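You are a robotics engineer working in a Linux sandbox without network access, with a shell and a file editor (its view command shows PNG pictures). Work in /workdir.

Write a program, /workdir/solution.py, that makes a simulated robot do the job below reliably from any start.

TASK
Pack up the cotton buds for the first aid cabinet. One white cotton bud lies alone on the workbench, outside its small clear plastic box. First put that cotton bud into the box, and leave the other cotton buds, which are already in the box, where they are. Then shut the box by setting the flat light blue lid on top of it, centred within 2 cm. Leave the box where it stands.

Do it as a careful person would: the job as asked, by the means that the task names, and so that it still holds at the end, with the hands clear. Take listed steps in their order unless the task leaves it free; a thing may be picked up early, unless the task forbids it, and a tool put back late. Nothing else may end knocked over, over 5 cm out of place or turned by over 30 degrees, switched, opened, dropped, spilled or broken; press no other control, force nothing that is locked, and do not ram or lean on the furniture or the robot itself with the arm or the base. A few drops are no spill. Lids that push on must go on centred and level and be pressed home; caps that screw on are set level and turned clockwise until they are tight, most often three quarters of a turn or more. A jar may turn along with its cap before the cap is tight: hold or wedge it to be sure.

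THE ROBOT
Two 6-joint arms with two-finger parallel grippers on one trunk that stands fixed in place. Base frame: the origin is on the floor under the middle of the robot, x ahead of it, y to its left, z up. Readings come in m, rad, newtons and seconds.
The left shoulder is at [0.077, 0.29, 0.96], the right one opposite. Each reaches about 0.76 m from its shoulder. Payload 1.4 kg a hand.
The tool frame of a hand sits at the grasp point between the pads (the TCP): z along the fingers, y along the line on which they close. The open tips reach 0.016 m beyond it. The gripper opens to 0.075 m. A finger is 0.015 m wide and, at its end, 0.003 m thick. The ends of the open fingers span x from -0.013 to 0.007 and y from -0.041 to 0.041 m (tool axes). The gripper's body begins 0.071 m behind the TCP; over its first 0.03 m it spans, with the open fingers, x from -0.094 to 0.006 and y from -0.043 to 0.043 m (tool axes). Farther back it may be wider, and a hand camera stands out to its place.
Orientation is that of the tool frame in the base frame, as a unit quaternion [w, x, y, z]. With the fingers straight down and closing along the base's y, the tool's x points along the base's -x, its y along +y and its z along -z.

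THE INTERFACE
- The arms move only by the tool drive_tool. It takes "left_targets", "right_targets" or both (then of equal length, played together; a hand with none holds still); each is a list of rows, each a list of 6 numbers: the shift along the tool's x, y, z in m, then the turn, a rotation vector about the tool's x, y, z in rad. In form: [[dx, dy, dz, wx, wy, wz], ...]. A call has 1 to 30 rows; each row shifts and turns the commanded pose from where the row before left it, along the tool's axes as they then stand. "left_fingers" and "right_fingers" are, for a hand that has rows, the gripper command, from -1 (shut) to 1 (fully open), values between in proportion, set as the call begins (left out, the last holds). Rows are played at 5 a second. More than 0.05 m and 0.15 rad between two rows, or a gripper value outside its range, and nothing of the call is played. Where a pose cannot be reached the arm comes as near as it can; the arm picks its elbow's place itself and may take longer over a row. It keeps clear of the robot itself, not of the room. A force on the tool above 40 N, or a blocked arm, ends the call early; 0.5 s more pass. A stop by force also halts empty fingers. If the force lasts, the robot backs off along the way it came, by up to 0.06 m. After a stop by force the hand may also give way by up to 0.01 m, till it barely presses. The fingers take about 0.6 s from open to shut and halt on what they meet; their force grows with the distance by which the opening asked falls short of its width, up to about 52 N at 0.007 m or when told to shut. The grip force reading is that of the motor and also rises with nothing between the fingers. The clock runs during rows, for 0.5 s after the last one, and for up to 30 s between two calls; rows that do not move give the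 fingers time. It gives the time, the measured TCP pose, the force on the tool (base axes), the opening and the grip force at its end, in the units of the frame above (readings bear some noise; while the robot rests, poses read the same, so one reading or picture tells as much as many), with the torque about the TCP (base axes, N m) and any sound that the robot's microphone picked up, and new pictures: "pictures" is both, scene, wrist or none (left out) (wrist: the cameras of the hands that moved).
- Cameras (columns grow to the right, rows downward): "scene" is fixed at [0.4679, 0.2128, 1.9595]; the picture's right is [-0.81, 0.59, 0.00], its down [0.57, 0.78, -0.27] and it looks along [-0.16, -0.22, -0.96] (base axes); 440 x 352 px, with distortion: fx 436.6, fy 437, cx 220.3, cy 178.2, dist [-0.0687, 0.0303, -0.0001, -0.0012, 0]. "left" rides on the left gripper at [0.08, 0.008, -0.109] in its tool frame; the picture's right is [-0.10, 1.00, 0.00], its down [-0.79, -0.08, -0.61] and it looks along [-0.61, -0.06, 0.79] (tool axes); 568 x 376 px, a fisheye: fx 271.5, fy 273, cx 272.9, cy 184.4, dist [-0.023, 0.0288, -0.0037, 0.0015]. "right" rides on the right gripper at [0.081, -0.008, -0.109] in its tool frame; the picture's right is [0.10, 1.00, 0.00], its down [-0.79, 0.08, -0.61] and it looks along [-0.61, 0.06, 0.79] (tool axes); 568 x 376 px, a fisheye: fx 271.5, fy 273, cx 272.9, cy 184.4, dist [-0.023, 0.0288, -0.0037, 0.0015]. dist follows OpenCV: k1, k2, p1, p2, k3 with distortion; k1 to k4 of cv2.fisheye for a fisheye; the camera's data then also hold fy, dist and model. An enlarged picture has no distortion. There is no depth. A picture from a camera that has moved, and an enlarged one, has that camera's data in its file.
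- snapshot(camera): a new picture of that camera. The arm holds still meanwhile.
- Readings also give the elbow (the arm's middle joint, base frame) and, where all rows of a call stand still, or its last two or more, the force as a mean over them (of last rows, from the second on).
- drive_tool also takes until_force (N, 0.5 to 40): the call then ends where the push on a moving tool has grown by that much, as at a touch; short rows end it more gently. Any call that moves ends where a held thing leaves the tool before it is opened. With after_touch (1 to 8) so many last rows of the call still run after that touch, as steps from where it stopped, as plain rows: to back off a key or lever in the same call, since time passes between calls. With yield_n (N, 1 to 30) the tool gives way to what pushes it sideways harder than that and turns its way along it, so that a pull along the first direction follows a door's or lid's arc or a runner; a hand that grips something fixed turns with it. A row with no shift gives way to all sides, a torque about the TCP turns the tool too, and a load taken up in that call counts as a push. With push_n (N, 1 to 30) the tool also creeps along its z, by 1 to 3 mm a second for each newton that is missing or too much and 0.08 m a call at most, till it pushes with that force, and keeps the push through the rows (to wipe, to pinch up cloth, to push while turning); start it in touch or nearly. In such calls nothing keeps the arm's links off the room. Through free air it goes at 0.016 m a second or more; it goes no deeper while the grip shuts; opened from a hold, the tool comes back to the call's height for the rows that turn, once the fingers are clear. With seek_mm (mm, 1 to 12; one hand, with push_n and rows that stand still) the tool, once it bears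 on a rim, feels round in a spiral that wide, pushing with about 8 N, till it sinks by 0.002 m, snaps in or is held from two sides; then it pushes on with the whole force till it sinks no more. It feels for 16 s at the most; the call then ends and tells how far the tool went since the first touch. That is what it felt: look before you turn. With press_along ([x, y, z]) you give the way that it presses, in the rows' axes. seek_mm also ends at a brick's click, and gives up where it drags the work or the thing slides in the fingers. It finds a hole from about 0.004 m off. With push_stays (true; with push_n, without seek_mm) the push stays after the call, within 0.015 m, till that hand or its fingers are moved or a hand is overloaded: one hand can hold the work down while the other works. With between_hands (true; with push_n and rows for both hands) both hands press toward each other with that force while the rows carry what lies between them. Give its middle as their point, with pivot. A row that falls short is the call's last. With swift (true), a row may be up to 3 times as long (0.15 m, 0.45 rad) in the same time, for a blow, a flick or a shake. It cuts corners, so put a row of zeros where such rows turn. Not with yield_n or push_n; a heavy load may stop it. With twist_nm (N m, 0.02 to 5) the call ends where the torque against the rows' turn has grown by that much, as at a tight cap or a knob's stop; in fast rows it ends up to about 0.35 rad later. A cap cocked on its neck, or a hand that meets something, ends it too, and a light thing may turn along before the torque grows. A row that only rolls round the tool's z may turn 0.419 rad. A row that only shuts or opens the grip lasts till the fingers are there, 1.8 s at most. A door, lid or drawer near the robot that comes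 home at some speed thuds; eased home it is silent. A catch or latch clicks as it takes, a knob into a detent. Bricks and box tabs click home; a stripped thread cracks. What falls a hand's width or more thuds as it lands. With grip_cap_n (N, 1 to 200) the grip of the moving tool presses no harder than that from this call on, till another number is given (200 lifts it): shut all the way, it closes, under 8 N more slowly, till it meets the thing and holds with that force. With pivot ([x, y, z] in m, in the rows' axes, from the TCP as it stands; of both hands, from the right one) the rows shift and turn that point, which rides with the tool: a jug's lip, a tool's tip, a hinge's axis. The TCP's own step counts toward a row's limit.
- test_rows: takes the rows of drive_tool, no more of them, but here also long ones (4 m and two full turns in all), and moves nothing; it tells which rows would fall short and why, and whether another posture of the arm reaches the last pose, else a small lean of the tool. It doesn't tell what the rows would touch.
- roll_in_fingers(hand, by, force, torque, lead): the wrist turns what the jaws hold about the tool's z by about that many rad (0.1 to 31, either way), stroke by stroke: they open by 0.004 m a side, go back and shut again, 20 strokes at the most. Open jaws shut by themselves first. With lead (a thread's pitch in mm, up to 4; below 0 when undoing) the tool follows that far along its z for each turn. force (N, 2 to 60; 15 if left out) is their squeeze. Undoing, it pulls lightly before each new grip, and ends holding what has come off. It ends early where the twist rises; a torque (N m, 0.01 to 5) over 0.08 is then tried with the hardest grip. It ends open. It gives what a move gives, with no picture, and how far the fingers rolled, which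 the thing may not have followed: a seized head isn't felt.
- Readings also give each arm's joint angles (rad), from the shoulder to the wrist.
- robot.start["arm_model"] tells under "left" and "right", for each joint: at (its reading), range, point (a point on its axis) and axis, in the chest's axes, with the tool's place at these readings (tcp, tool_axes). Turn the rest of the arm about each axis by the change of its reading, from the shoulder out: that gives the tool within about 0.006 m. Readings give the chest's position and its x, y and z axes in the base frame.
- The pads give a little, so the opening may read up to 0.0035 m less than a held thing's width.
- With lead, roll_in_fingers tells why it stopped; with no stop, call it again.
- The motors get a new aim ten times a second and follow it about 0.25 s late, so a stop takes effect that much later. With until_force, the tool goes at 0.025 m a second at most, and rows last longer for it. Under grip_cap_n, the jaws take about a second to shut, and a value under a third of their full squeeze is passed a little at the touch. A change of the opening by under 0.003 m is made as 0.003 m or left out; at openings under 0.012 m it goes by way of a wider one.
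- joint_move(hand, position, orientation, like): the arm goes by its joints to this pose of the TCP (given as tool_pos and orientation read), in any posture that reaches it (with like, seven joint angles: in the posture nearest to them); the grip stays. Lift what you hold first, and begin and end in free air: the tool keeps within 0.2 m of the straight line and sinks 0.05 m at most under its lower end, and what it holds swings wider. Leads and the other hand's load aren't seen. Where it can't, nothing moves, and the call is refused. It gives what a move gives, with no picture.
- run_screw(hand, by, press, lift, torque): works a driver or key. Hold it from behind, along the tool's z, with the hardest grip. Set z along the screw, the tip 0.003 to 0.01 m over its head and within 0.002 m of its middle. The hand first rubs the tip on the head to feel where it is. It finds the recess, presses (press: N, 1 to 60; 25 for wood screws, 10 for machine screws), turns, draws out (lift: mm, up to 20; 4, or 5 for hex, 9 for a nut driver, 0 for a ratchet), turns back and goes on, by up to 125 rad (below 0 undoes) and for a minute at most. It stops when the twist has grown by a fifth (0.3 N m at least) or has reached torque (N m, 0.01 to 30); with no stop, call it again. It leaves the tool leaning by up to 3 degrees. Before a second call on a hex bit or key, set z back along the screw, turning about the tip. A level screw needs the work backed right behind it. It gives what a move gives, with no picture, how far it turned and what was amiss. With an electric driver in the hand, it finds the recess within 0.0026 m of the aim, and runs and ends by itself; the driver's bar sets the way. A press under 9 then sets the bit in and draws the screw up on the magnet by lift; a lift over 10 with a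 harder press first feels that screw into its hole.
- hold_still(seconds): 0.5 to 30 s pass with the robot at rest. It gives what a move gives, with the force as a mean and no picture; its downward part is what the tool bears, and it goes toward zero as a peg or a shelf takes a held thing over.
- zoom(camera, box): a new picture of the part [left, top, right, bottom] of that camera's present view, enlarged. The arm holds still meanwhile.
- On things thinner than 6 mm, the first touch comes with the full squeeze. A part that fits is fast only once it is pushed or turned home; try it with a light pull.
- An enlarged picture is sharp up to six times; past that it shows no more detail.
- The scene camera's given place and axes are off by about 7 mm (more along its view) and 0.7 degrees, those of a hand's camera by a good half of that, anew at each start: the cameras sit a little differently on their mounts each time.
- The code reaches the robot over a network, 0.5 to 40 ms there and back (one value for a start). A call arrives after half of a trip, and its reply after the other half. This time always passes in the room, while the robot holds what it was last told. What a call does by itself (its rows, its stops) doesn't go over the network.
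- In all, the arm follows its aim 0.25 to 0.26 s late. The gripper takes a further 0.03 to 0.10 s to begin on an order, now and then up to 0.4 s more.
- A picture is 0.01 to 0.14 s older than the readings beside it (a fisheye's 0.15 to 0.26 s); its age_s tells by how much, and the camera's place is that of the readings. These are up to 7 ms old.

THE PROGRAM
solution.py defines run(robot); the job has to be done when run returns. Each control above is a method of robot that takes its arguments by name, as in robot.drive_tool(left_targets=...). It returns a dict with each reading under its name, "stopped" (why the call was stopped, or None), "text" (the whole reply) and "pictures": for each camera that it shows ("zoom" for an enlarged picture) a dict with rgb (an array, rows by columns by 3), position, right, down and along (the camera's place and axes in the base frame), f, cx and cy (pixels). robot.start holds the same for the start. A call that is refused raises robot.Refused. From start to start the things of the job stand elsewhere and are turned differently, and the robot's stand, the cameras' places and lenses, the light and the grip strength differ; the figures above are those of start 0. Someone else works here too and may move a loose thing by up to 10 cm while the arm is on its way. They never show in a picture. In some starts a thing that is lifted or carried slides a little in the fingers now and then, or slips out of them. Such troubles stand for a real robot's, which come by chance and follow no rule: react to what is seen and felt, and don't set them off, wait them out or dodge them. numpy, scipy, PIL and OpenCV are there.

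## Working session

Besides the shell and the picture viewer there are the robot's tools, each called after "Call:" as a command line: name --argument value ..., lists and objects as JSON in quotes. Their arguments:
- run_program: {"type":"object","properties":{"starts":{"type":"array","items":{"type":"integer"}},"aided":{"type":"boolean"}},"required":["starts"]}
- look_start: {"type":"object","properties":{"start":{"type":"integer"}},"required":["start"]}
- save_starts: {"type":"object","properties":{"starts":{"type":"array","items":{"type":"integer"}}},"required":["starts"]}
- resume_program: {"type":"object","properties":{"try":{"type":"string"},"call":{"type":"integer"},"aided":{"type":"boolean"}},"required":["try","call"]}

Start 0 reads:
time: 0.0
left_tool_pos: [0.3083, 0.1254, 0.9928]
left_orientation: [0.001, 0.002, 1.0, -0.004]
left_wrist_force: [-0.1, -0.8, 0.4]
left_moment: [-0.02, 0.0, 0.03]
left_grip_width: 0.0751
left_grip_force: 0.1
left_joint angles: [0.536, 0.258, 0.0, 1.482, 1.396, 1.564, 0.531]
left_elbow: [0.1351, 0.255, 1.215]
right_tool_pos: [0.249, -0.1136, 1.0266]
right_orientation: [0.002, -0.001, 1.0, -0.001]
right_wrist_force: [-0.6, 0.5, -0.4]
right_moment: [-0.03, 0.01, 0.03]
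right_grip_width: 0.0751
right_grip_force: 0.1
right_joint angles: [0.677, 0.113, 0.0, 1.518, 1.508, 1.574, 0.675]
right_elbow: [0.099, -0.2692, 1.2219]
chest position: [-0.0, -0.0, 0.9601]
chest axes: [[1.0, -0.0002, 0.0], [0.0002, 1.0, 0.0], [0.0, 0.0, 1.0]]
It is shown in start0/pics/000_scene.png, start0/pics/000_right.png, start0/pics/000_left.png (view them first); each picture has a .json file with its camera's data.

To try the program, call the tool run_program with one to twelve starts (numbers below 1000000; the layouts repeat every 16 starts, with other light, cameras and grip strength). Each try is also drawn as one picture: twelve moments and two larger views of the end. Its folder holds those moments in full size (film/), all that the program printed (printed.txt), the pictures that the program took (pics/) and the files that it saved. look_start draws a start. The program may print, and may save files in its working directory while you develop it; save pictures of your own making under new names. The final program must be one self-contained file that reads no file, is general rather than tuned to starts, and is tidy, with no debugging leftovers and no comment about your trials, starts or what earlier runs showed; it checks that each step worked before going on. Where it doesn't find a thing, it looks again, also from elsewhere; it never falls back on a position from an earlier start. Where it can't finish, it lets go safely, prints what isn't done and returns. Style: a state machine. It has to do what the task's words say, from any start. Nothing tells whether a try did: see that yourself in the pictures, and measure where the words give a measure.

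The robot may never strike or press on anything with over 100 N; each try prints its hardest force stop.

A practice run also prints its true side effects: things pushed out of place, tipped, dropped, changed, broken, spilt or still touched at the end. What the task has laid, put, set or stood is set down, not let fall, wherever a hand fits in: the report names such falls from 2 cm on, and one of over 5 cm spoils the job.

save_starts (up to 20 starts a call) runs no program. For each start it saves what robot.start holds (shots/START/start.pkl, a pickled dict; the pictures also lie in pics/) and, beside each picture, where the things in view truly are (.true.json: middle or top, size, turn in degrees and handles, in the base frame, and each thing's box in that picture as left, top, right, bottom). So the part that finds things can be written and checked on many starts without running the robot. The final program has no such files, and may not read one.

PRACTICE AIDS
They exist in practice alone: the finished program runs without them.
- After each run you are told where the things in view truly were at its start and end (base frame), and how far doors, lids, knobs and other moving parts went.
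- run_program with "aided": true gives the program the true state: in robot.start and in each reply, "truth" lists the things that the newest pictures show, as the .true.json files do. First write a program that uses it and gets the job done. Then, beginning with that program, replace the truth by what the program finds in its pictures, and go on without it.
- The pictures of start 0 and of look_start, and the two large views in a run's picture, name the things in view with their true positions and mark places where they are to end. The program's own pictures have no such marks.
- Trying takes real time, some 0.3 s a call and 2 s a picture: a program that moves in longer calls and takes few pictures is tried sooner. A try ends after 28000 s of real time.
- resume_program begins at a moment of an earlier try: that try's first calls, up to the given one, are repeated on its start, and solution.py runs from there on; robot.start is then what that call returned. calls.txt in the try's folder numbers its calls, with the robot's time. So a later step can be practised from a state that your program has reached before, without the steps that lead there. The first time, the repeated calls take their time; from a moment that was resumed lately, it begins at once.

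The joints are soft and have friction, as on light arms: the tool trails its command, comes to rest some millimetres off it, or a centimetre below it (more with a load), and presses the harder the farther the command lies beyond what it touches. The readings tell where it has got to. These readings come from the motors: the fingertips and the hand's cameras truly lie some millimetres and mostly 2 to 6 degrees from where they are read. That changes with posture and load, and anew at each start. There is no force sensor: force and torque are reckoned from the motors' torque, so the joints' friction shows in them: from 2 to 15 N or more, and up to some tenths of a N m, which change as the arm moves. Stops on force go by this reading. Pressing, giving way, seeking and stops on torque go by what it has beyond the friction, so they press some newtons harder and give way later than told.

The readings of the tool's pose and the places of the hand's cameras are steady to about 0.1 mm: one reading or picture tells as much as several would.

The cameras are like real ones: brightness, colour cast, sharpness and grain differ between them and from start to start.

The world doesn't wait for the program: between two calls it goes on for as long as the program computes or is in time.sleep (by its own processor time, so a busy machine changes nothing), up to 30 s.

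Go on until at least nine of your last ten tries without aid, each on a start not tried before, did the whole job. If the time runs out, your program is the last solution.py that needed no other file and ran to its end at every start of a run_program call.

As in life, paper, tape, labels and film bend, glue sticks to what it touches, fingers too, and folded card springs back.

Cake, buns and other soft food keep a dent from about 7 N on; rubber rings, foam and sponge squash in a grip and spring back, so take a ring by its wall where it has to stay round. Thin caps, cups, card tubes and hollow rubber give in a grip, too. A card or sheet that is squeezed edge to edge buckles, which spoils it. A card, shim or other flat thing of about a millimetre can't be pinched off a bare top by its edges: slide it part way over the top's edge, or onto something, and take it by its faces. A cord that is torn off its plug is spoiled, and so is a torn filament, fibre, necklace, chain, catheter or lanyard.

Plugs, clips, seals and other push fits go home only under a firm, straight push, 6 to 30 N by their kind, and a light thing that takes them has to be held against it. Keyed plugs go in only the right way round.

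```bash
cd /workdir; ls -laR . | head -50; cat start0/pics/*.json; nproc; free -g; python3 -c "import cv2, numpy, scipy; print(cv2.__version__, numpy.__version__, scipy.__version__)"; python3 --version; pip list 2>/dev/null
```

```text
.:
total 16
drwxr-xr-x  4 agent agent 4096 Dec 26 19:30 .
drwxr-xr-x 22 root  root  4096 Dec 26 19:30 ..
drwxr-xr-x  2 agent agent 4096 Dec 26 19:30 pics
drwxr-xr-x  3 agent agent 4096 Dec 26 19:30 start0

./pics:
total 8
drwxr-xr-x 2 agent agent 4096 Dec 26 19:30 .
drwxr-xr-x 4 agent agent 4096 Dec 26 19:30 ..

./start0:
total 12
drwxr-xr-x 3 agent agent 4096 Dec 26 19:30 .
drwxr-xr-x 4 agent agent 4096 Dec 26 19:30 ..
drwxr-xr-x 2 agent agent 4096 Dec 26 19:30 pics

./start0/pics:
total 912
drwxr-xr-x 2 agent agent   4096 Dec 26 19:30 .
drwxr-xr-x 3 agent agent   4096 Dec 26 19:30 ..
-rw-r--r-- 1 agent agent    273 Jan  1  1970 000_left.json
-rw-r--r-- 1 agent agent 310913 Jan  1  1970 000_left.png
-rw-r--r-- 1 agent agent    275 Jan  1  1970 000_right.json
-rw-r--r-- 1 agent agent 343181 Jan  1  1970 000_right.png
-rw-r--r-- 1 agent agent    278 Jan  1  1970 000_scene.json
-rw-r--r-- 1 agent agent 254923 Jan  1  1970 000_scene.png
{"position": [0.2275, 0.136, 1.102], "right": [0.1029, 0.9947, -0.0077], "down": [0.787, -0.0767, 0.6122], "along": [0.6083, -0.0691, -0.7907], "f": 271.5, "cx": 272.9, "cy": 184.4, "fy": 273.0, "dist": [-0.023, 0.0288, -0.0037, 0.0015], "model": "fisheye", "age_s": 0.197}{"position": [0.1679, -0.1211, 1.1349], "right": [-0.0984, 0.9951, -0.0023], "down": [0.786, 0.0791, 0.6132], "along": [0.6103, 0.0586, -0.7899], "f": 271.5, "cx": 272.9, "cy": 184.4, "fy": 273.0, "dist": [-0.023, 0.0288, -0.0037, 0.0015], "model": "fisheye", "age_s": 0.185}{"position": [0.4679, 0.2128, 1.9595], "right": [-0.8076, 0.5898, 0.0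], "down": [0.5683, 0.7782, -0.2674], "along": [-0.1577, -0.2159, -0.9636], "f": 436.6, "cx": 220.3, "cy": 178.2, "fy": 437.0, "dist": [-0.0687, 0.0303, -0.0001, -0.0012, 0], "model": "radial", "age_s": 0.026}2
               total        used        free      shared  buff/cache   available
Mem:               3           0           3           0           0           3
Swap:              0           0           0
4.12.0 2.3.5 1.16.1
Python 3.13.15
```

View /workdir/start0/pics/000_scene.png

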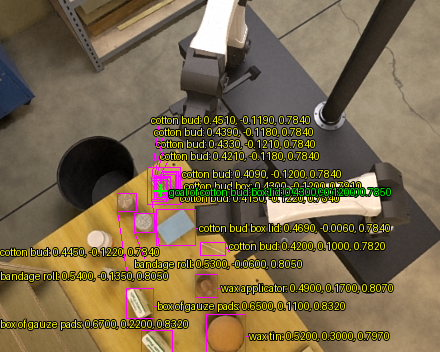

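View /workdir/start0/pics/000_right.png

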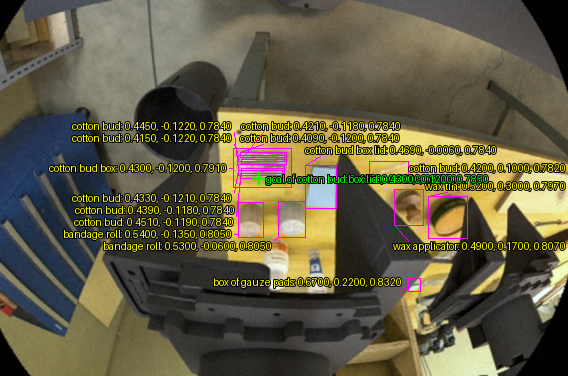

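View /workdir/start0/pics/000_left.png

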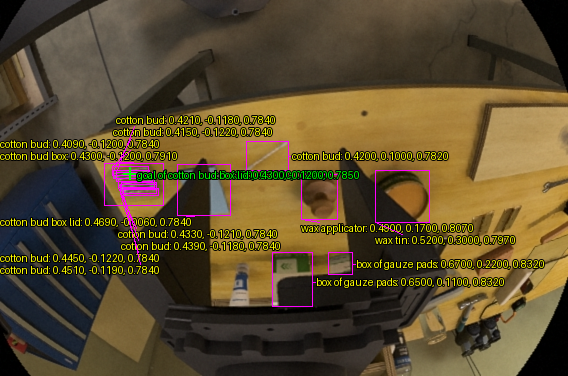

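Call:
save_starts --starts '[0,1,2,3,4,5,6,7,8,9,10,11,12,13,14,15]'

```text
shots/0: start.pkl, pics/000_scene.true.json, pics/000_right.true.json, pics/000_left.true.json
shots/1: start.pkl, pics/000_scene.true.json, pics/000_right.true.json, pics/000_left.true.json
shots/2: start.pkl, pics/000_scene.true.json, pics/000_right.true.json, pics/000_left.true.json
shots/3: start.pkl, pics/000_scene.true.json, pics/000_right.true.json, pics/000_left.true.json
shots/4: start.pkl, pics/000_scene.true.json, pics/000_right.true.json, pics/000_left.true.json
shots/5: start.pkl, pics/000_scene.true.json, pics/000_right.true.json, pics/000_left.true.json
shots/6: start.pkl, pics/000_scene.true.json, pics/000_right.true.json, pics/000_left.true.json
shots/7: start.pkl, pics/000_scene.true.json, pics/000_right.true.json, pics/000_left.true.json
shots/8: start.pkl, pics/000_scene.true.json, pics/000_right.true.json, pics/000_left.true.json
shots/9: start.pkl, pics/000_scene.true.json, pics/000_right.true.json, pics/000_left.true.json
shots/10: start.pkl, pics/000_scene.true.json, pics/000_right.true.json, pics/000_left.true.json
shots/11: start.pkl, pics/000_scene.true.json, pics/000_right.true.json, pics/000_left.true.json
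shots/12: start.pkl, pics/000_scene.true.json, pics/000_right.true.json, pics/000_left.true.json
shots/13: start.pkl, pics/000_scene.true.json, pics/000_right.true.json, pics/000_left.true.json
shots/14: start.pkl, pics/000_scene.true.json, pics/000_right.true.json, pics/000_left.true.json
shots/15: start.pkl, pics/000_scene.true.json, pics/000_right.true.json, pics/000_left.true.json
```

```bash
cd /workdir; ls shots/0 shots/0/pics; cat shots/0/pics/000_scene.true.json; python3 -c "
import pickle
d=pickle.load(open('shots/0/start.pkl','rb'))
for k,v in d.items():
    if k=='pictures':
        for c,p in v.items():
            print(c,{a:(b if a!='rgb' else (b.shape,b.dtype)) for a,b in p.items()})
    else: print(k,repr(v))
"
```

```text
shots/0:
pics
start.pkl

shots/0/pics:
000_left.json
000_left.png
000_left.true.json
000_right.json
000_right.png
000_right.true.json
000_scene.json
000_scene.png
000_scene.true.json
{"time_s": 0.0, "things": [{"name": "cotton bud", "centre": [0.42, 0.1, 0.782], "size": [0.074, 0.004, 0.005], "yaw": -60.0, "tilt": 0, "foot_top_z": [0.78, 0.785], "box": [200, 242, 225, 255]}, {"name": "cotton bud box", "centre": [0.43, -0.12, 0.791], "size": [0.086, 0.056, 0.022], "yaw": -90.0, "tilt": 0, "foot_top_z": [0.78, 0.802], "box": [147, 167, 180, 204]}, {"name": "cotton bud box lid", "centre": [0.469, -0.006, 0.784], "size": [0.09, 0.06, 0.008], "yaw": 0.0, "tilt": 0, "foot_top_z": [0.78, 0.787], "box": [156, 209, 195, 245]}, {"name": "wax applicator", "centre": [0.49, 0.17, 0.807], "size": [0.056, 0.056, 0.054], "yaw": -90.0, "tilt": 0, "foot_top_z": [0.78, 0.834], "box": [195, 274, 217, 297]}, {"name": "cotton bud", "centre": [0.409, -0.12, 0.784], "size": [0.074, 0.004, 0.005], "yaw": -90.0, "tilt": 0, "foot_top_z": [0.782, 0.787], "box":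 [163, 171, 178, 192]}, {"name": "cotton bud", "centre": [0.415, -0.122, 0.784], "size": [0.074, 0.004, 0.005], "yaw": -90.0, "tilt": 0, "foot_top_z": [0.782, 0.787], "box": [161, 172, 176, 193]}, {"name": "cotton bud", "centre": [0.421, -0.118, 0.784], "size": [0.074, 0.004, 0.005], "yaw": -90.0, "tilt": 0, "foot_top_z": [0.782, 0.787], "box": [160, 174, 175, 196]}, {"name": "cotton bud", "centre": [0.433, -0.121, 0.784], "size": [0.074, 0.004, 0.005], "yaw": -90.0, "tilt": 0, "foot_top_z": [0.782, 0.787], "box": [156, 176, 170, 197]}, {"name": "cotton bud", "centre": [0.439, -0.118, 0.784], "size": [0.074, 0.004, 0.005], "yaw": -90.0, "tilt": 0, "foot_top_z": [0.782, 0.787], "box": [154, 177, 170, 199]}, {"name": "cotton bud", "centre": [0.445, -0.122, 0.784], "size": [0.074, 0.004, 0.005], "yaw": -90.0, "tilt": 0, "foot_top_z": [0.782, 0.787], "box": [151, 178, 167, 199]}, {"name": "cotton bud", "centre": [0.451, -0.119, 0.784], "size": [0.074, 0.004, 0.005], "yaw": -90.0, "tilt": 0, "foot_top_z": [0.782, 0.787], "box": [151, 180, 166, 201]}, {"name": "wax tin", "centre": [0.52, 0.3, 0.797], "size": [0.096, 0.096, 0.034], "yaw": -90.0, "tilt": 0, "foot_top_z": [0.78, 0.814], "box": [206, 314, 245, 355]}, {"name": "bandage roll", "centre": [0.53, -0.06, 0.805], "corners": [[0.552, -0.069, 0.802], [0.538, -0.039, 0.821], [0.509, -0.052, 0.79], [0.522, -0.081, 0.79]], "top_z": 0.83, "box": [134, 213, 154, 232]}, {"name": "bandage roll", "centre": [0.54, -0.135, 0.805], "corners": [[0.561, -0.131, 0.823], [0.533, -0.116, 0.79], [0.521, -0.142, 0.79], [0.547, -0.154, 0.802]], "top_z": 0.83, "box": [117, 193, 136, 211]}, {"name": "box of gauze pads", "centre": [0.65, 0.11, 0.832], "size": [0.072, 0.026, 0.105], "yaw": -96.0, "tilt": 0, "foot_top_z": [0.78, 0.885], "box": [126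, 288, 153, 318]}, {"name": "box of gauze pads", "centre": [0.67, 0.22, 0.832], "size": [0.072, 0.026, 0.105], "yaw": -82.0, "tilt": 0, "foot_top_z": [0.78, 0.885], "box": [141, 330, 172, 359]}]}stopped None
text 'time: 0.0\nleft_tool_pos: [0.3083, 0.1254, 0.9928]\nleft_orientation: [0.001, 0.002, 1.0, -0.004]\nleft_wrist_force: [-0.1, -0.8, 0.4]\nleft_moment: [-0.02, 0.0, 0.03]\nleft_grip_width: 0.0751\nleft_grip_force: 0.1\nleft_joint angles: [0.536, 0.258, 0.0, 1.482, 1.396, 1.564, 0.531]\nleft_elbow: [0.1351, 0.255, 1.215]\nright_tool_pos: [0.249, -0.1136, 1.0266]\nright_orientation: [0.002, -0.001, 1.0, -0.001]\nright_wrist_force: [-0.6, 0.5, -0.4]\nright_moment: [-0.03, 0.01, 0.03]\nright_grip_width: 0.0751\nright_grip_force: 0.1\nright_joint angles: [0.677, 0.113, 0.0, 1.518, 1.508, 1.574, 0.675]\nright_elbow: [0.099, -0.2692, 1.2219]\nchest position: [-0.0, -0.0, 0.9601]\nchest axes: [[1.0, -0.0002, 0.0], [0.0002, 1.0, 0.0], [0.0, 0.0, 1.0]]'
time 0.0
left_tool_pos [0.3083, 0.1254, 0.9928]
left_orientation [0.001, 0.002, 1.0, -0.004]
left_wrist_force [-0.1, -0.8, 0.4]
left_moment [-0.02, 0.0, 0.03]
left_grip_width 0.0751
left_grip_force 0.1
left_joint angles [0.536, 0.258, 0.0, 1.482, 1.396, 1.564, 0.531]
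left_elbow [0.1351, 0.255, 1.215]
right_tool_pos [0.249, -0.1136, 1.0266]
right_orientation [0.002, -0.001, 1.0, -0.001]
right_wrist_force [-0.6, 0.5, -0.4]
right_moment [-0.03, 0.01, 0.03]
right_grip_width 0.0751
right_grip_force 0.1
right_joint angles [0.677, 0.113, 0.0, 1.518, 1.508, 1.574, 0.675]
right_elbow [0.099, -0.2692, 1.2219]
chest position [-0.0, -0.0, 0.9601]
chest axes [[1.0, -0.0002, 0.0], [0.0002, 1.0, 0.0], [0.0, 0.0, 1.0]]
scene {'position': array([0.4679, 0.2128, 1.9595]), 'right': array([-0.8076,  0.5898,  0.    ]), 'down': array([ 0.5683,  0.7782, -0.2674]), 'along': array([-0.1577, -0.2159, -0.9636]), 'f': 436.6, 'cx': 220.3, 'cy': 178.2, 'fy': 437.0, 'dist': array([-0.0687,  0.0303, -0.0001, -0.0012,  0.    ]), 'model': 'radial', 'age_s': 0.026, 'rgb': ((352, 440, 3), dtype('uint8'))}
right {'position': array([ 0.1679, -0.1211,  1.1349]), 'right': array([-0.0984,  0.9951, -0.0023]), 'down': array([0.786 , 0.0791, 0.6132]), 'along': array([ 0.6103,  0.0586, -0.7899]), 'f': 271.5, 'cx': 272.9, 'cy': 184.4, 'fy': 273.0, 'dist': array([-0.023 ,  0.0288, -0.0037,  0.0015]), 'model': 'fisheye', 'age_s': 0.185, 'rgb': ((376, 568, 3), dtype('uint8'))}
left {'position': array([0.2275, 0.136 , 1.102 ]), 'right': array([ 0.1029,  0.9947, -0.0077]), 'down': array([ 0.787 , -0.0767,  0.6122]), 'along': array([ 0.6083, -0.0691, -0.7907]), 'f': 271.5, 'cx': 272.9, 'cy': 184.4, 'fy': 273.0, 'dist': array([-0.023 ,  0.0288, -0.0037,  0.0015]), 'model': 'fisheye', 'age_s': 0.197, 'rgb': ((376, 568, 3), dtype('uint8'))}
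arm_model {'left': {'at': [0.53529, 0.25848, 0.0, 1.48144, 1.39661, 1.56399, 0.53145], 'range': [[-2.58309, 3.01942], [-1.53589, 2.05949], [0.0, 0.0], [0.03491, 3.05433], [-1.53589, 1.53589], [0.03491, 3.10669], [-2.05949, 2.05949]], 'point': [[0.06, 0.3, -0.0409], [0.0772, 0.2898, 0.0], [0.0772, 0.2898, 0.0], [0.1352, 0.2554, 0.2552], [0.3516, 0.127, 0.2732], [0.3859, 0.1067, 0.1994], [0.352, 0.1265, 0.1639]], 'axis': [[0.0, 0.0, -1.0], [0.5101, 0.8601, 0.0], [0.0, 0.0, 0.0], [0.5101, 0.8601, 0.0], [0.5101, 0.8601, 0.0], [0.8601, -0.5101, 0.0052], [-0.001, 0.0085, 1.0]], 'slides': [False, False, False, False, False, False, False], 'tcp': [0.3081, 0.1256, 0.0328], 'tool_axes': [[-1.0, 0.0039, -0.0011], [0.0039, 1.0, -0.0085], [0.001, -0.0085, -1.0]]}, 'right': {'at': [0.67789, 0.11362, 0.0, 1.51913, 1.50762, 1.57499, 0.67527], 'range': [[-2.58309, 3.01942], [-1.53589, 2.05949], [0.0, 0.0], [0.03491, 3.05433], [-1.53589, 1.53589], [0.03491, 3.10669], [-2.05949, 2.05949]], 'point': [[0.06, -0.3, -0.0409], [0.0756, -0.2874, 0.0], [0.0756, -0.2874, 0.0], [0.0989, -0.2687, 0.2623], [0.2923, -0.113, 0.307], [0.3231, -0.0882, 0.233], [0.2925, -0.113, 0.1977]], 'axis': [[0.0, 0.0, 1.0], [-0.6271, 0.7789, 0.0], [0.0, 0.0, 0.0], [-0.6271, 0.7789, 0.0], [-0.6271, 0.7789, 0.0], [-0.7789, -0.6271, -0.0011], [0.0034, -0.0026, -1.0]], 'slides': [False, False, False, False, False, False, False], 'tcp': [0.2489, -0.1135, 0.0665], 'tool_axes': [[-1.0, -0.0025, -0.0034], [-0.0025, 1.0, -0.0026], [0.0034, -0.0026, -1.0]]}}
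```

```bash
cd /workdir; python3 -c "
import pickle,json
for s in range(16):
    d=pickle.load(open(f'shots/{s}/start.pkl','rb'))
    T={}
    print('==',s,d['left_tool_pos'],d['right_tool_pos'],d['pictures']['scene']['position'],d['pictures']['scene']['f'],d['pictures']['scene']['rgb'].shape, d['chest position'])
    seen=[]
    for c in ['scene','left','right']:
        for t in json.load(open(f'shots/{s}/pics/000_{c}.true.json'))['things']:
            key=(t['name'],tuple(t['centre']))
            if key in seen: continue
            seen.append(key)
            if t['name']=='cotton bud' and t['foot_top_z'][0]>[x for x in json.load(open(f'shots/{s}/pics/000_scene.true.json'))['things'] if x['name']=='cotton bud box'][0]['foot_top_z'][0]+0.001: continue
            print('  ',c[0],t['name'],t['centre'],t.get('size'),t.get('yaw'),t.get('foot_top_z'))
    print('   nbuds',sum(1 for k in seen if k[0]=='cotton bud'))
"
python3 -c "
import cv2,numpy as np
ims=[cv2.imread(f'/workdir/shots/{s}/pics/000_scene.png') for s in range(16)]
print([i.shape for i in ims])
ims=[cv2.resize(i,(440,352)) for i in ims]
cv2.imwrite('/workdir/m_scene.png',np.vstack([np.hstack(ims[r*4:r*4+4]) for r in range(4)]))
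"
```

```text
== 0 [0.3083, 0.1254, 0.9928] [0.249, -0.1136, 1.0266] [0.4679 0.2128 1.9595] 436.6 (352, 440, 3) [-0.0, -0.0, 0.9601]
   s cotton bud [0.42, 0.1, 0.782] [0.074, 0.004, 0.005] -60.0 [0.78, 0.785]
   s cotton bud box [0.43, -0.12, 0.791] [0.086, 0.056, 0.022] -90.0 [0.78, 0.802]
   s cotton bud box lid [0.469, -0.006, 0.784] [0.09, 0.06, 0.008] 0.0 [0.78, 0.787]
   s wax applicator [0.49, 0.17, 0.807] [0.056, 0.056, 0.054] -90.0 [0.78, 0.834]
   s wax tin [0.52, 0.3, 0.797] [0.096, 0.096, 0.034] -90.0 [0.78, 0.814]
   s bandage roll [0.53, -0.06, 0.805] None None None
   s bandage roll [0.54, -0.135, 0.805] None None None
   s box of gauze pads [0.65, 0.11, 0.832] [0.072, 0.026, 0.105] -96.0 [0.78, 0.885]
   s box of gauze pads [0.67, 0.22, 0.832] [0.072, 0.026, 0.105] -82.0 [0.78, 0.885]
   nbuds 8
== 1 [0.3074, 0.1258, 0.9922] [0.3328, -0.2105, 0.9924] [ 0.1763 -0.0578  1.6527] 403.6 (352, 440, 3) [-0.0001, 0.0, 0.9598]
   s cotton bud [0.37, 0.1, 0.782] [0.074, 0.004, 0.005] -60.0 [0.78, 0.785]
   s cotton bud box [0.38, -0.12, 0.791] [0.086, 0.056, 0.022] -90.0 [0.78, 0.802]
   s cotton bud box lid [0.493, 0.019, 0.784] [0.09, 0.06, 0.008] 0.0 [0.78, 0.787]
   s wax applicator [0.44, 0.17, 0.807] [0.056, 0.056, 0.054] -90.0 [0.78, 0.834]
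   s bandage roll [0.49, -0.135, 0.805] None None None
   s bandage roll [0.48, -0.06, 0.805] None None None
   s wax tin [0.47, 0.3, 0.797] [0.096, 0.096, 0.034] -90.0 [0.78, 0.814]
   s lid [0.6, -0.08, 0.87] [0.044, 0.044, 0.018] -90.0 [0.861, 0.879]
   s box of gauze pads [0.6, 0.11, 0.832] [0.072, 0.026, 0.105] -96.0 [0.78, 0.885]
   nbuds 8
== 2 [0.314, 0.1134, 0.9927] [0.2931, -0.1595, 1.0221] [ 0.5851 -0.022   1.6516] 386.2 (352, 440, 3) [-0.0, 0.0, 0.9601]
   s cotton bud [0.42, 0.1, 0.782] [0.074, 0.004, 0.005] -60.0 [0.78, 0.785]
   s cotton bud box [0.43, -0.12, 0.791] [0.086, 0.056, 0.022] -90.0 [0.78, 0.802]
   s cotton bud box lid [0.566, 0.04, 0.784] [0.09, 0.06, 0.008] 0.0 [0.78, 0.787]
   s wax applicator [0.49, 0.17, 0.807] [0.056, 0.056, 0.054] -90.0 [0.78, 0.834]
   s bandage roll [0.54, -0.135, 0.805] None None None
   s bandage roll [0.53, -0.06, 0.805] None None None
   s wax tin [0.52, 0.3, 0.797] [0.096, 0.096, 0.034] -90.0 [0.78, 0.814]
   s box of gauze pads [0.65, 0.11, 0.832] [0.072, 0.026, 0.105] -96.0 [0.78, 0.885]
   s lid [0.65, -0.08, 0.87] [0.044, 0.044, 0.018] -90.0 [0.861, 0.879]
   nbuds 8
== 3 [0.2548, 0.4717, 0.9899] [0.3065, -0.1403, 0.9962] [0.1863 0.0215 1.6969] 413.0 (352, 440, 3) [-0.0001, 0.0001, 0.9598]
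   s cotton bud [0.42, 0.15, 0.782] [0.074, 0.004, 0.005] -60.0 [0.78, 0.785]
   s cotton bud box [0.43, -0.07, 0.791] [0.086, 0.056, 0.022] -90.0 [0.78, 0.802]
   s cotton bud box lid [0.513, 0.067, 0.784] [0.09, 0.06, 0.008] 0.0 [0.78, 0.787]
   s bandage roll [0.54, -0.085, 0.805] None None None
   s bandage roll [0.53, -0.01, 0.805] None None None
   s spare shelf [0.43, 0.68, 0.789] [0.366, 0.138, 0.018] -89.0 [0.78, 0.798]
   s wax tin [0.52, 0.35, 0.797] [0.096, 0.096, 0.034] -90.0 [0.78, 0.814]
   s lid [0.65, -0.03, 0.87] [0.044, 0.044, 0.018] -90.0 [0.861, 0.879]
   s wax applicator [0.49, 0.22, 0.807] [0.056, 0.056, 0.054] -90.0 [0.78, 0.834]
   nbuds 8
== 4 [0.2556, 0.4687, 1.0226] [0.3039, -0.1367, 0.9929] [0.0786 0.1343 1.6782] 371.2 (352, 440, 3) [0.0001, -0.0001, 0.9601]
   s cotton bud [0.42, 0.15, 0.782] [0.074, 0.004, 0.005] -60.0 [0.78, 0.785]
   s cotton bud box [0.43, -0.07, 0.791] [0.086, 0.056, 0.022] -90.0 [0.78, 0.802]
   s cotton bud box lid [0.515, 0.057, 0.784] [0.09, 0.06, 0.008] 0.0 [0.78, 0.787]
   s bandage roll [0.54, -0.085, 0.805] None None None
   s bandage roll [0.53, -0.01, 0.805] None None None
   s spare shelf [0.43, 0.68, 0.789] [0.366, 0.138, 0.018] -89.0 [0.78, 0.798]
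   s wax tin [0.52, 0.35, 0.797] [0.096, 0.096, 0.034] -90.0 [0.78, 0.814]
   s lid [0.65, -0.03, 0.87] [0.044, 0.044, 0.018] -90.0 [0.861, 0.879]
   s pill bottle [0.65, -0.03, 0.828] [0.052, 0.052, 0.096] -90.0 [0.78, 0.876]
   nbuds 8
== 5 [0.2574, 0.4714, 0.9919] [0.2576, -0.0881, 0.9928] [-0.0678  0.3945  2.0128] 436.6 (352, 440, 3) [0.0001, 0.0001, 0.96]
   s cotton bud [0.42, 0.15, 0.782] [0.074, 0.004, 0.005] -60.0 [0.78, 0.785]
   s cotton bud box [0.43, -0.07, 0.791] [0.086, 0.056, 0.022] -90.0 [0.78, 0.802]
   s cotton bud box lid [0.455, 0.05, 0.784] [0.09, 0.06, 0.008] 0.0 [0.78, 0.787]
   s spare shelf [0.43, 0.68, 0.789] [0.366, 0.138, 0.018] -89.0 [0.78, 0.798]
   s bandage roll [0.54, -0.085, 0.805] None None None
   s bandage roll [0.53, -0.01, 0.805] None None None
   s wax tin [0.52, 0.35, 0.797] [0.096, 0.096, 0.034] -90.0 [0.78, 0.814]
   s wax applicator [0.49, 0.22, 0.807] [0.056, 0.056, 0.054] -90.0 [0.78, 0.834]
   s lid [0.65, -0.03, 0.87] [0.044, 0.044, 0.018] -90.0 [0.861, 0.879]
   nbuds 8
== 6 [0.2692, 0.4531, 1.0261] [0.2964, -0.1486, 0.9919] [0.2948 0.213  1.7457] 436.6 (352, 440, 3) [-0.0, -0.0001, 0.9599]
   s cotton bud [0.42, 0.1, 0.782] [0.074, 0.004, 0.005] -60.0 [0.78, 0.785]
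   s cotton bud box [0.43, -0.12, 0.791] [0.086, 0.056, 0.022] -90.0 [0.78, 0.802]
   s cotton bud box lid [0.537, 0.06, 0.784] [0.09, 0.06, 0.008] 0.0 [0.78, 0.787]
   s bandage roll [0.54, -0.135, 0.805] None None None
   s bandage roll [0.53, -0.06, 0.805] None None None
   s spare shelf [0.43, 0.63, 0.789] [0.366, 0.138, 0.018] -89.0 [0.78, 0.798]
   s wax tin [0.52, 0.3, 0.797] [0.096, 0.096, 0.034] -90.0 [0.78, 0.814]
   s lid [0.65, -0.08, 0.87] [0.044, 0.044, 0.018] -90.0 [0.861, 0.879]
   s pill bottle [0.65, -0.08, 0.828] [0.052, 0.052, 0.096] -90.0 [0.78, 0.876]
   nbuds 8
== 7 [0.3061, 0.1341, 0.9924] [0.294, -0.1523, 0.9918] [ 0.5631 -0.0819  1.6019] 413.1 (352, 440, 3) [0.0001, -0.0, 0.9601]
   s cotton bud [0.37, 0.1, 0.782] [0.074, 0.004, 0.005] -60.0 [0.78, 0.785]
   s cotton bud box [0.38, -0.12, 0.791] [0.086, 0.056, 0.022] -90.0 [0.78, 0.802]
   s cotton bud box lid [0.453, -0.001, 0.784] [0.09, 0.06, 0.008] 0.0 [0.78, 0.787]
   s wax applicator [0.44, 0.17, 0.807] [0.056, 0.056, 0.054] -90.0 [0.78, 0.834]
   s bandage roll [0.49, -0.135, 0.805] None None None
   s bandage roll [0.48, -0.06, 0.805] None None None
   s wax tin [0.47, 0.3, 0.797] [0.096, 0.096, 0.034] -90.0 [0.78, 0.814]
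   s box of gauze pads [0.6, 0.11, 0.832] [0.072, 0.026, 0.105] -96.0 [0.78, 0.885]
   s lid [0.6, -0.08, 0.87] [0.044, 0.044, 0.018] -90.0 [0.861, 0.879]
   nbuds 8
== 8 [0.2695, 0.4514, 1.0107] [0.3018, -0.1401, 1.0149] [0.5565 0.0286 1.7223] 362.2 (352, 440, 3) [0.0, 0.0001, 0.9598]
   s cotton bud [0.42, 0.1, 0.782] [0.074, 0.004, 0.005] -60.0 [0.78, 0.785]
   s cotton bud box [0.43, -0.12, 0.791] [0.086, 0.056, 0.022] -90.0 [0.78, 0.802]
   s cotton bud box lid [0.535, 0.054, 0.784] [0.09, 0.06, 0.008] 0.0 [0.78, 0.787]
   s bandage roll [0.54, -0.135, 0.805] None None None
   s bandage roll [0.53, -0.06, 0.805] None None None
   s spare shelf [0.43, 0.63, 0.789] [0.366, 0.138, 0.018] -89.0 [0.78, 0.798]
   s wax tin [0.52, 0.3, 0.797] [0.096, 0.096, 0.034] -90.0 [0.78, 0.814]
   s lid [0.65, -0.08, 0.87] [0.044, 0.044, 0.018] -90.0 [0.861, 0.879]
   s pill bottle [0.65, -0.08, 0.828] [0.052, 0.052, 0.096] -90.0 [0.78, 0.876]
   nbuds 8
== 9 [0.308, 0.1291, 0.9929] [0.2882, -0.168, 0.9921] [ 0.6303 -0.0155  1.6006] 408.0 (352, 440, 3) [-0.0, -0.0, 0.96]
   s cotton bud [0.42, 0.1, 0.782] [0.074, 0.004, 0.005] -60.0 [0.78, 0.785]
   s cotton bud box [0.43, -0.12, 0.791] [0.086, 0.056, 0.022] -90.0 [0.78, 0.802]
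   s cotton bud box lid [0.505, 0.04, 0.784] [0.09, 0.06, 0.008] 0.0 [0.78, 0.787]
   s wax applicator [0.49, 0.17, 0.807] [0.056, 0.056, 0.054] -90.0 [0.78, 0.834]
   s bandage roll [0.54, -0.135, 0.805] None None None
   s bandage roll [0.53, -0.06, 0.805] None None None
   s wax tin [0.52, 0.3, 0.797] [0.096, 0.096, 0.034] -90.0 [0.78, 0.814]
   s box of gauze pads [0.65, 0.11, 0.832] [0.072, 0.026, 0.105] -96.0 [0.78, 0.885]
   s lid [0.65, -0.08, 0.87] [0.044, 0.044, 0.018] -90.0 [0.861, 0.879]
   nbuds 8
== 10 [0.3102, 0.1276, 0.9928] [0.2507, -0.1055, 1.0312] [0.4686 0.1986 1.6237] 436.6 (352, 440, 3) [-0.0001, -0.0001, 0.96]
   s cotton bud [0.42, 0.1, 0.782] [0.074, 0.004, 0.005] -60.0 [0.78, 0.785]
   s cotton bud box [0.43, -0.12, 0.791] [0.086, 0.056, 0.022] -90.0 [0.78, 0.802]
   s cotton bud box lid [0.528, 0.046, 0.784] [0.09, 0.06, 0.008] 0.0 [0.78, 0.787]
   s wax applicator [0.49, 0.17, 0.807] [0.056, 0.056, 0.054] -90.0 [0.78, 0.834]
   s wax tin [0.52, 0.3, 0.797] [0.096, 0.096, 0.034] -90.0 [0.78, 0.814]
   s bandage roll [0.53, -0.06, 0.805] None None None
   s bandage roll [0.54, -0.135, 0.805] None None None
   s box of gauze pads [0.65, 0.11, 0.832] [0.072, 0.026, 0.105] -96.0 [0.78, 0.885]
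   s box of gauze pads [0.67, 0.22, 0.832] [0.072, 0.026, 0.105] -82.0 [0.78, 0.885]
   nbuds 8
== 11 [0.3115, 0.1217, 0.9927] [0.2998, -0.1431, 0.9921] [0.4597 0.1789 1.6447] 436.6 (352, 440, 3) [-0.0001, 0.0, 0.9599]
   s cotton bud [0.42, 0.1, 0.782] [0.074, 0.004, 0.005] -60.0 [0.78, 0.785]
   s cotton bud box [0.43, -0.12, 0.791] [0.086, 0.056, 0.022] -90.0 [0.78, 0.802]
   s cotton bud box lid [0.56, -0.001, 0.784] [0.09, 0.06, 0.008] 0.0 [0.78, 0.787]
   s wax applicator [0.49, 0.17, 0.807] [0.056, 0.056, 0.054] -90.0 [0.78, 0.834]
   s bandage roll [0.54, -0.135, 0.805] None None None
   s bandage roll [0.53, -0.06, 0.805] None None None
   s wax tin [0.52, 0.3, 0.797] [0.096, 0.096, 0.034] -90.0 [0.78, 0.814]
   s box of gauze pads [0.65, 0.11, 0.832] [0.072, 0.026, 0.105] -96.0 [0.78, 0.885]
   s lid [0.65, -0.08, 0.87] [0.044, 0.044, 0.018] -90.0 [0.861, 0.879]
   nbuds 8
== 12 [0.294, 0.16, 0.9923] [0.2559, -0.0965, 1.0177] [ 0.3714 -0.0375  1.668 ] 436.6 (352, 440, 3) [-0.0, -0.0, 0.96]
   s cotton bud [0.42, 0.15, 0.782] [0.074, 0.004, 0.005] -60.0 [0.78, 0.785]
   s cotton bud box [0.43, -0.07, 0.791] [0.086, 0.056, 0.022] -90.0 [0.78, 0.802]
   s cotton bud box lid [0.541, 0.116, 0.784] [0.09, 0.06, 0.008] 0.0 [0.78, 0.787]
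   s wax applicator [0.49, 0.22, 0.807] [0.056, 0.056, 0.054] -90.0 [0.78, 0.834]
   s bandage roll [0.53, -0.01, 0.805] None None None
   s wax tin [0.52, 0.35, 0.797] [0.096, 0.096, 0.034] -90.0 [0.78, 0.814]
   s bandage roll [0.54, -0.085, 0.805] None None None
   s box of gauze pads [0.65, 0.16, 0.832] [0.072, 0.026, 0.105] -96.0 [0.78, 0.885]
   s lid [0.65, -0.03, 0.87] [0.044, 0.044, 0.018] -90.0 [0.861, 0.879]
   nbuds 8
== 13 [0.3033, 0.1396, 0.9929] [0.3123, -0.1144, 0.993] [ 0.5755 -0.0451  2.0015] 436.6 (352, 440, 3) [0.0, 0.0001, 0.96]
   s cotton bud [0.42, 0.1, 0.782] [0.074, 0.004, 0.005] -60.0 [0.78, 0.785]
   s cotton bud box [0.43, -0.12, 0.791] [0.086, 0.056, 0.022] -90.0 [0.78, 0.802]
   s cotton bud box lid [0.523, 0.099, 0.784] [0.09, 0.06, 0.008] 0.0 [0.78, 0.787]
   s wax applicator [0.49, 0.17, 0.807] [0.056, 0.056, 0.054] -90.0 [0.78, 0.834]
   s bandage roll [0.53, -0.06, 0.805] None None None
   s bandage roll [0.54, -0.135, 0.805] None None None
   s wax tin [0.52, 0.3, 0.797] [0.096, 0.096, 0.034] -90.0 [0.78, 0.814]
   s lid [0.65, -0.08, 0.87] [0.044, 0.044, 0.018] -90.0 [0.861, 0.879]
   s pill bottle [0.65, -0.08, 0.828] [0.052, 0.052, 0.096] -90.0 [0.78, 0.876]
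   nbuds 8
== 14 [0.2692, 0.4525, 0.9898] [0.306, -0.1335, 0.9925] [0.2714 0.3006 1.7395] 436.6 (352, 440, 3) [0.0001, 0.0, 0.96]
   s cotton bud [0.37, 0.1, 0.782] [0.074, 0.004, 0.005] -60.0 [0.78, 0.785]
   s cotton bud box [0.38, -0.12, 0.791] [0.086, 0.056, 0.022] -90.0 [0.78, 0.802]
   s cotton bud box lid [0.49, 0.068, 0.784] [0.09, 0.06, 0.008] 0.0 [0.78, 0.787]
   s bandage roll [0.49, -0.135, 0.805] None None None
   s bandage roll [0.48, -0.06, 0.805] None None None
   s spare shelf [0.38, 0.63, 0.789] [0.366, 0.138, 0.018] -89.0 [0.78, 0.798]
   s lid [0.6, -0.08, 0.87] [0.044, 0.044, 0.018] -90.0 [0.861, 0.879]
   s wax tin [0.47, 0.3, 0.797] [0.096, 0.096, 0.034] -90.0 [0.78, 0.814]
   s pill bottle [0.6, -0.08, 0.828] [0.052, 0.052, 0.096] -90.0 [0.78, 0.876]
   nbuds 8
== 15 [0.2727, 0.4453, 1.0182] [0.332, -0.2129, 0.9923] [0.0696 0.1204 1.6916] 360.1 (352, 440, 3) [0.0001, 0.0001, 0.96]
   s cotton bud [0.42, 0.1, 0.782] [0.074, 0.004, 0.005] -60.0 [0.78, 0.785]
   s cotton bud box [0.43, -0.12, 0.791] [0.086, 0.056, 0.022] -90.0 [0.78, 0.802]
   s cotton bud box lid [0.457, 0.007, 0.784] [0.09, 0.06, 0.008] 0.0 [0.78, 0.787]
   s bandage roll [0.54, -0.135, 0.805] None None None
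   s bandage roll [0.53, -0.06, 0.805] None None None
   s spare shelf [0.43, 0.63, 0.789] [0.366, 0.138, 0.018] -89.0 [0.78, 0.798]
   s wax tin [0.52, 0.3, 0.797] [0.096, 0.096, 0.034] -90.0 [0.78, 0.814]
   s lid [0.65, -0.08, 0.87] [0.044, 0.044, 0.018] -90.0 [0.861, 0.879]
   s pill bottle [0.65, -0.08, 0.828] [0.052, 0.052, 0.096] -90.0 [0.78, 0.876]
   nbuds 8
[(352, 440, 3), (352, 440, 3), (352, 440, 3), (352, 440, 3), (352, 440, 3), (352, 440, 3), (352, 440, 3), (352, 440, 3), (352, 440, 3), (352, 440, 3), (352, 440, 3), (352, 440, 3), (352, 440, 3), (352, 440, 3), (352, 440, 3), (352, 440, 3)]
```

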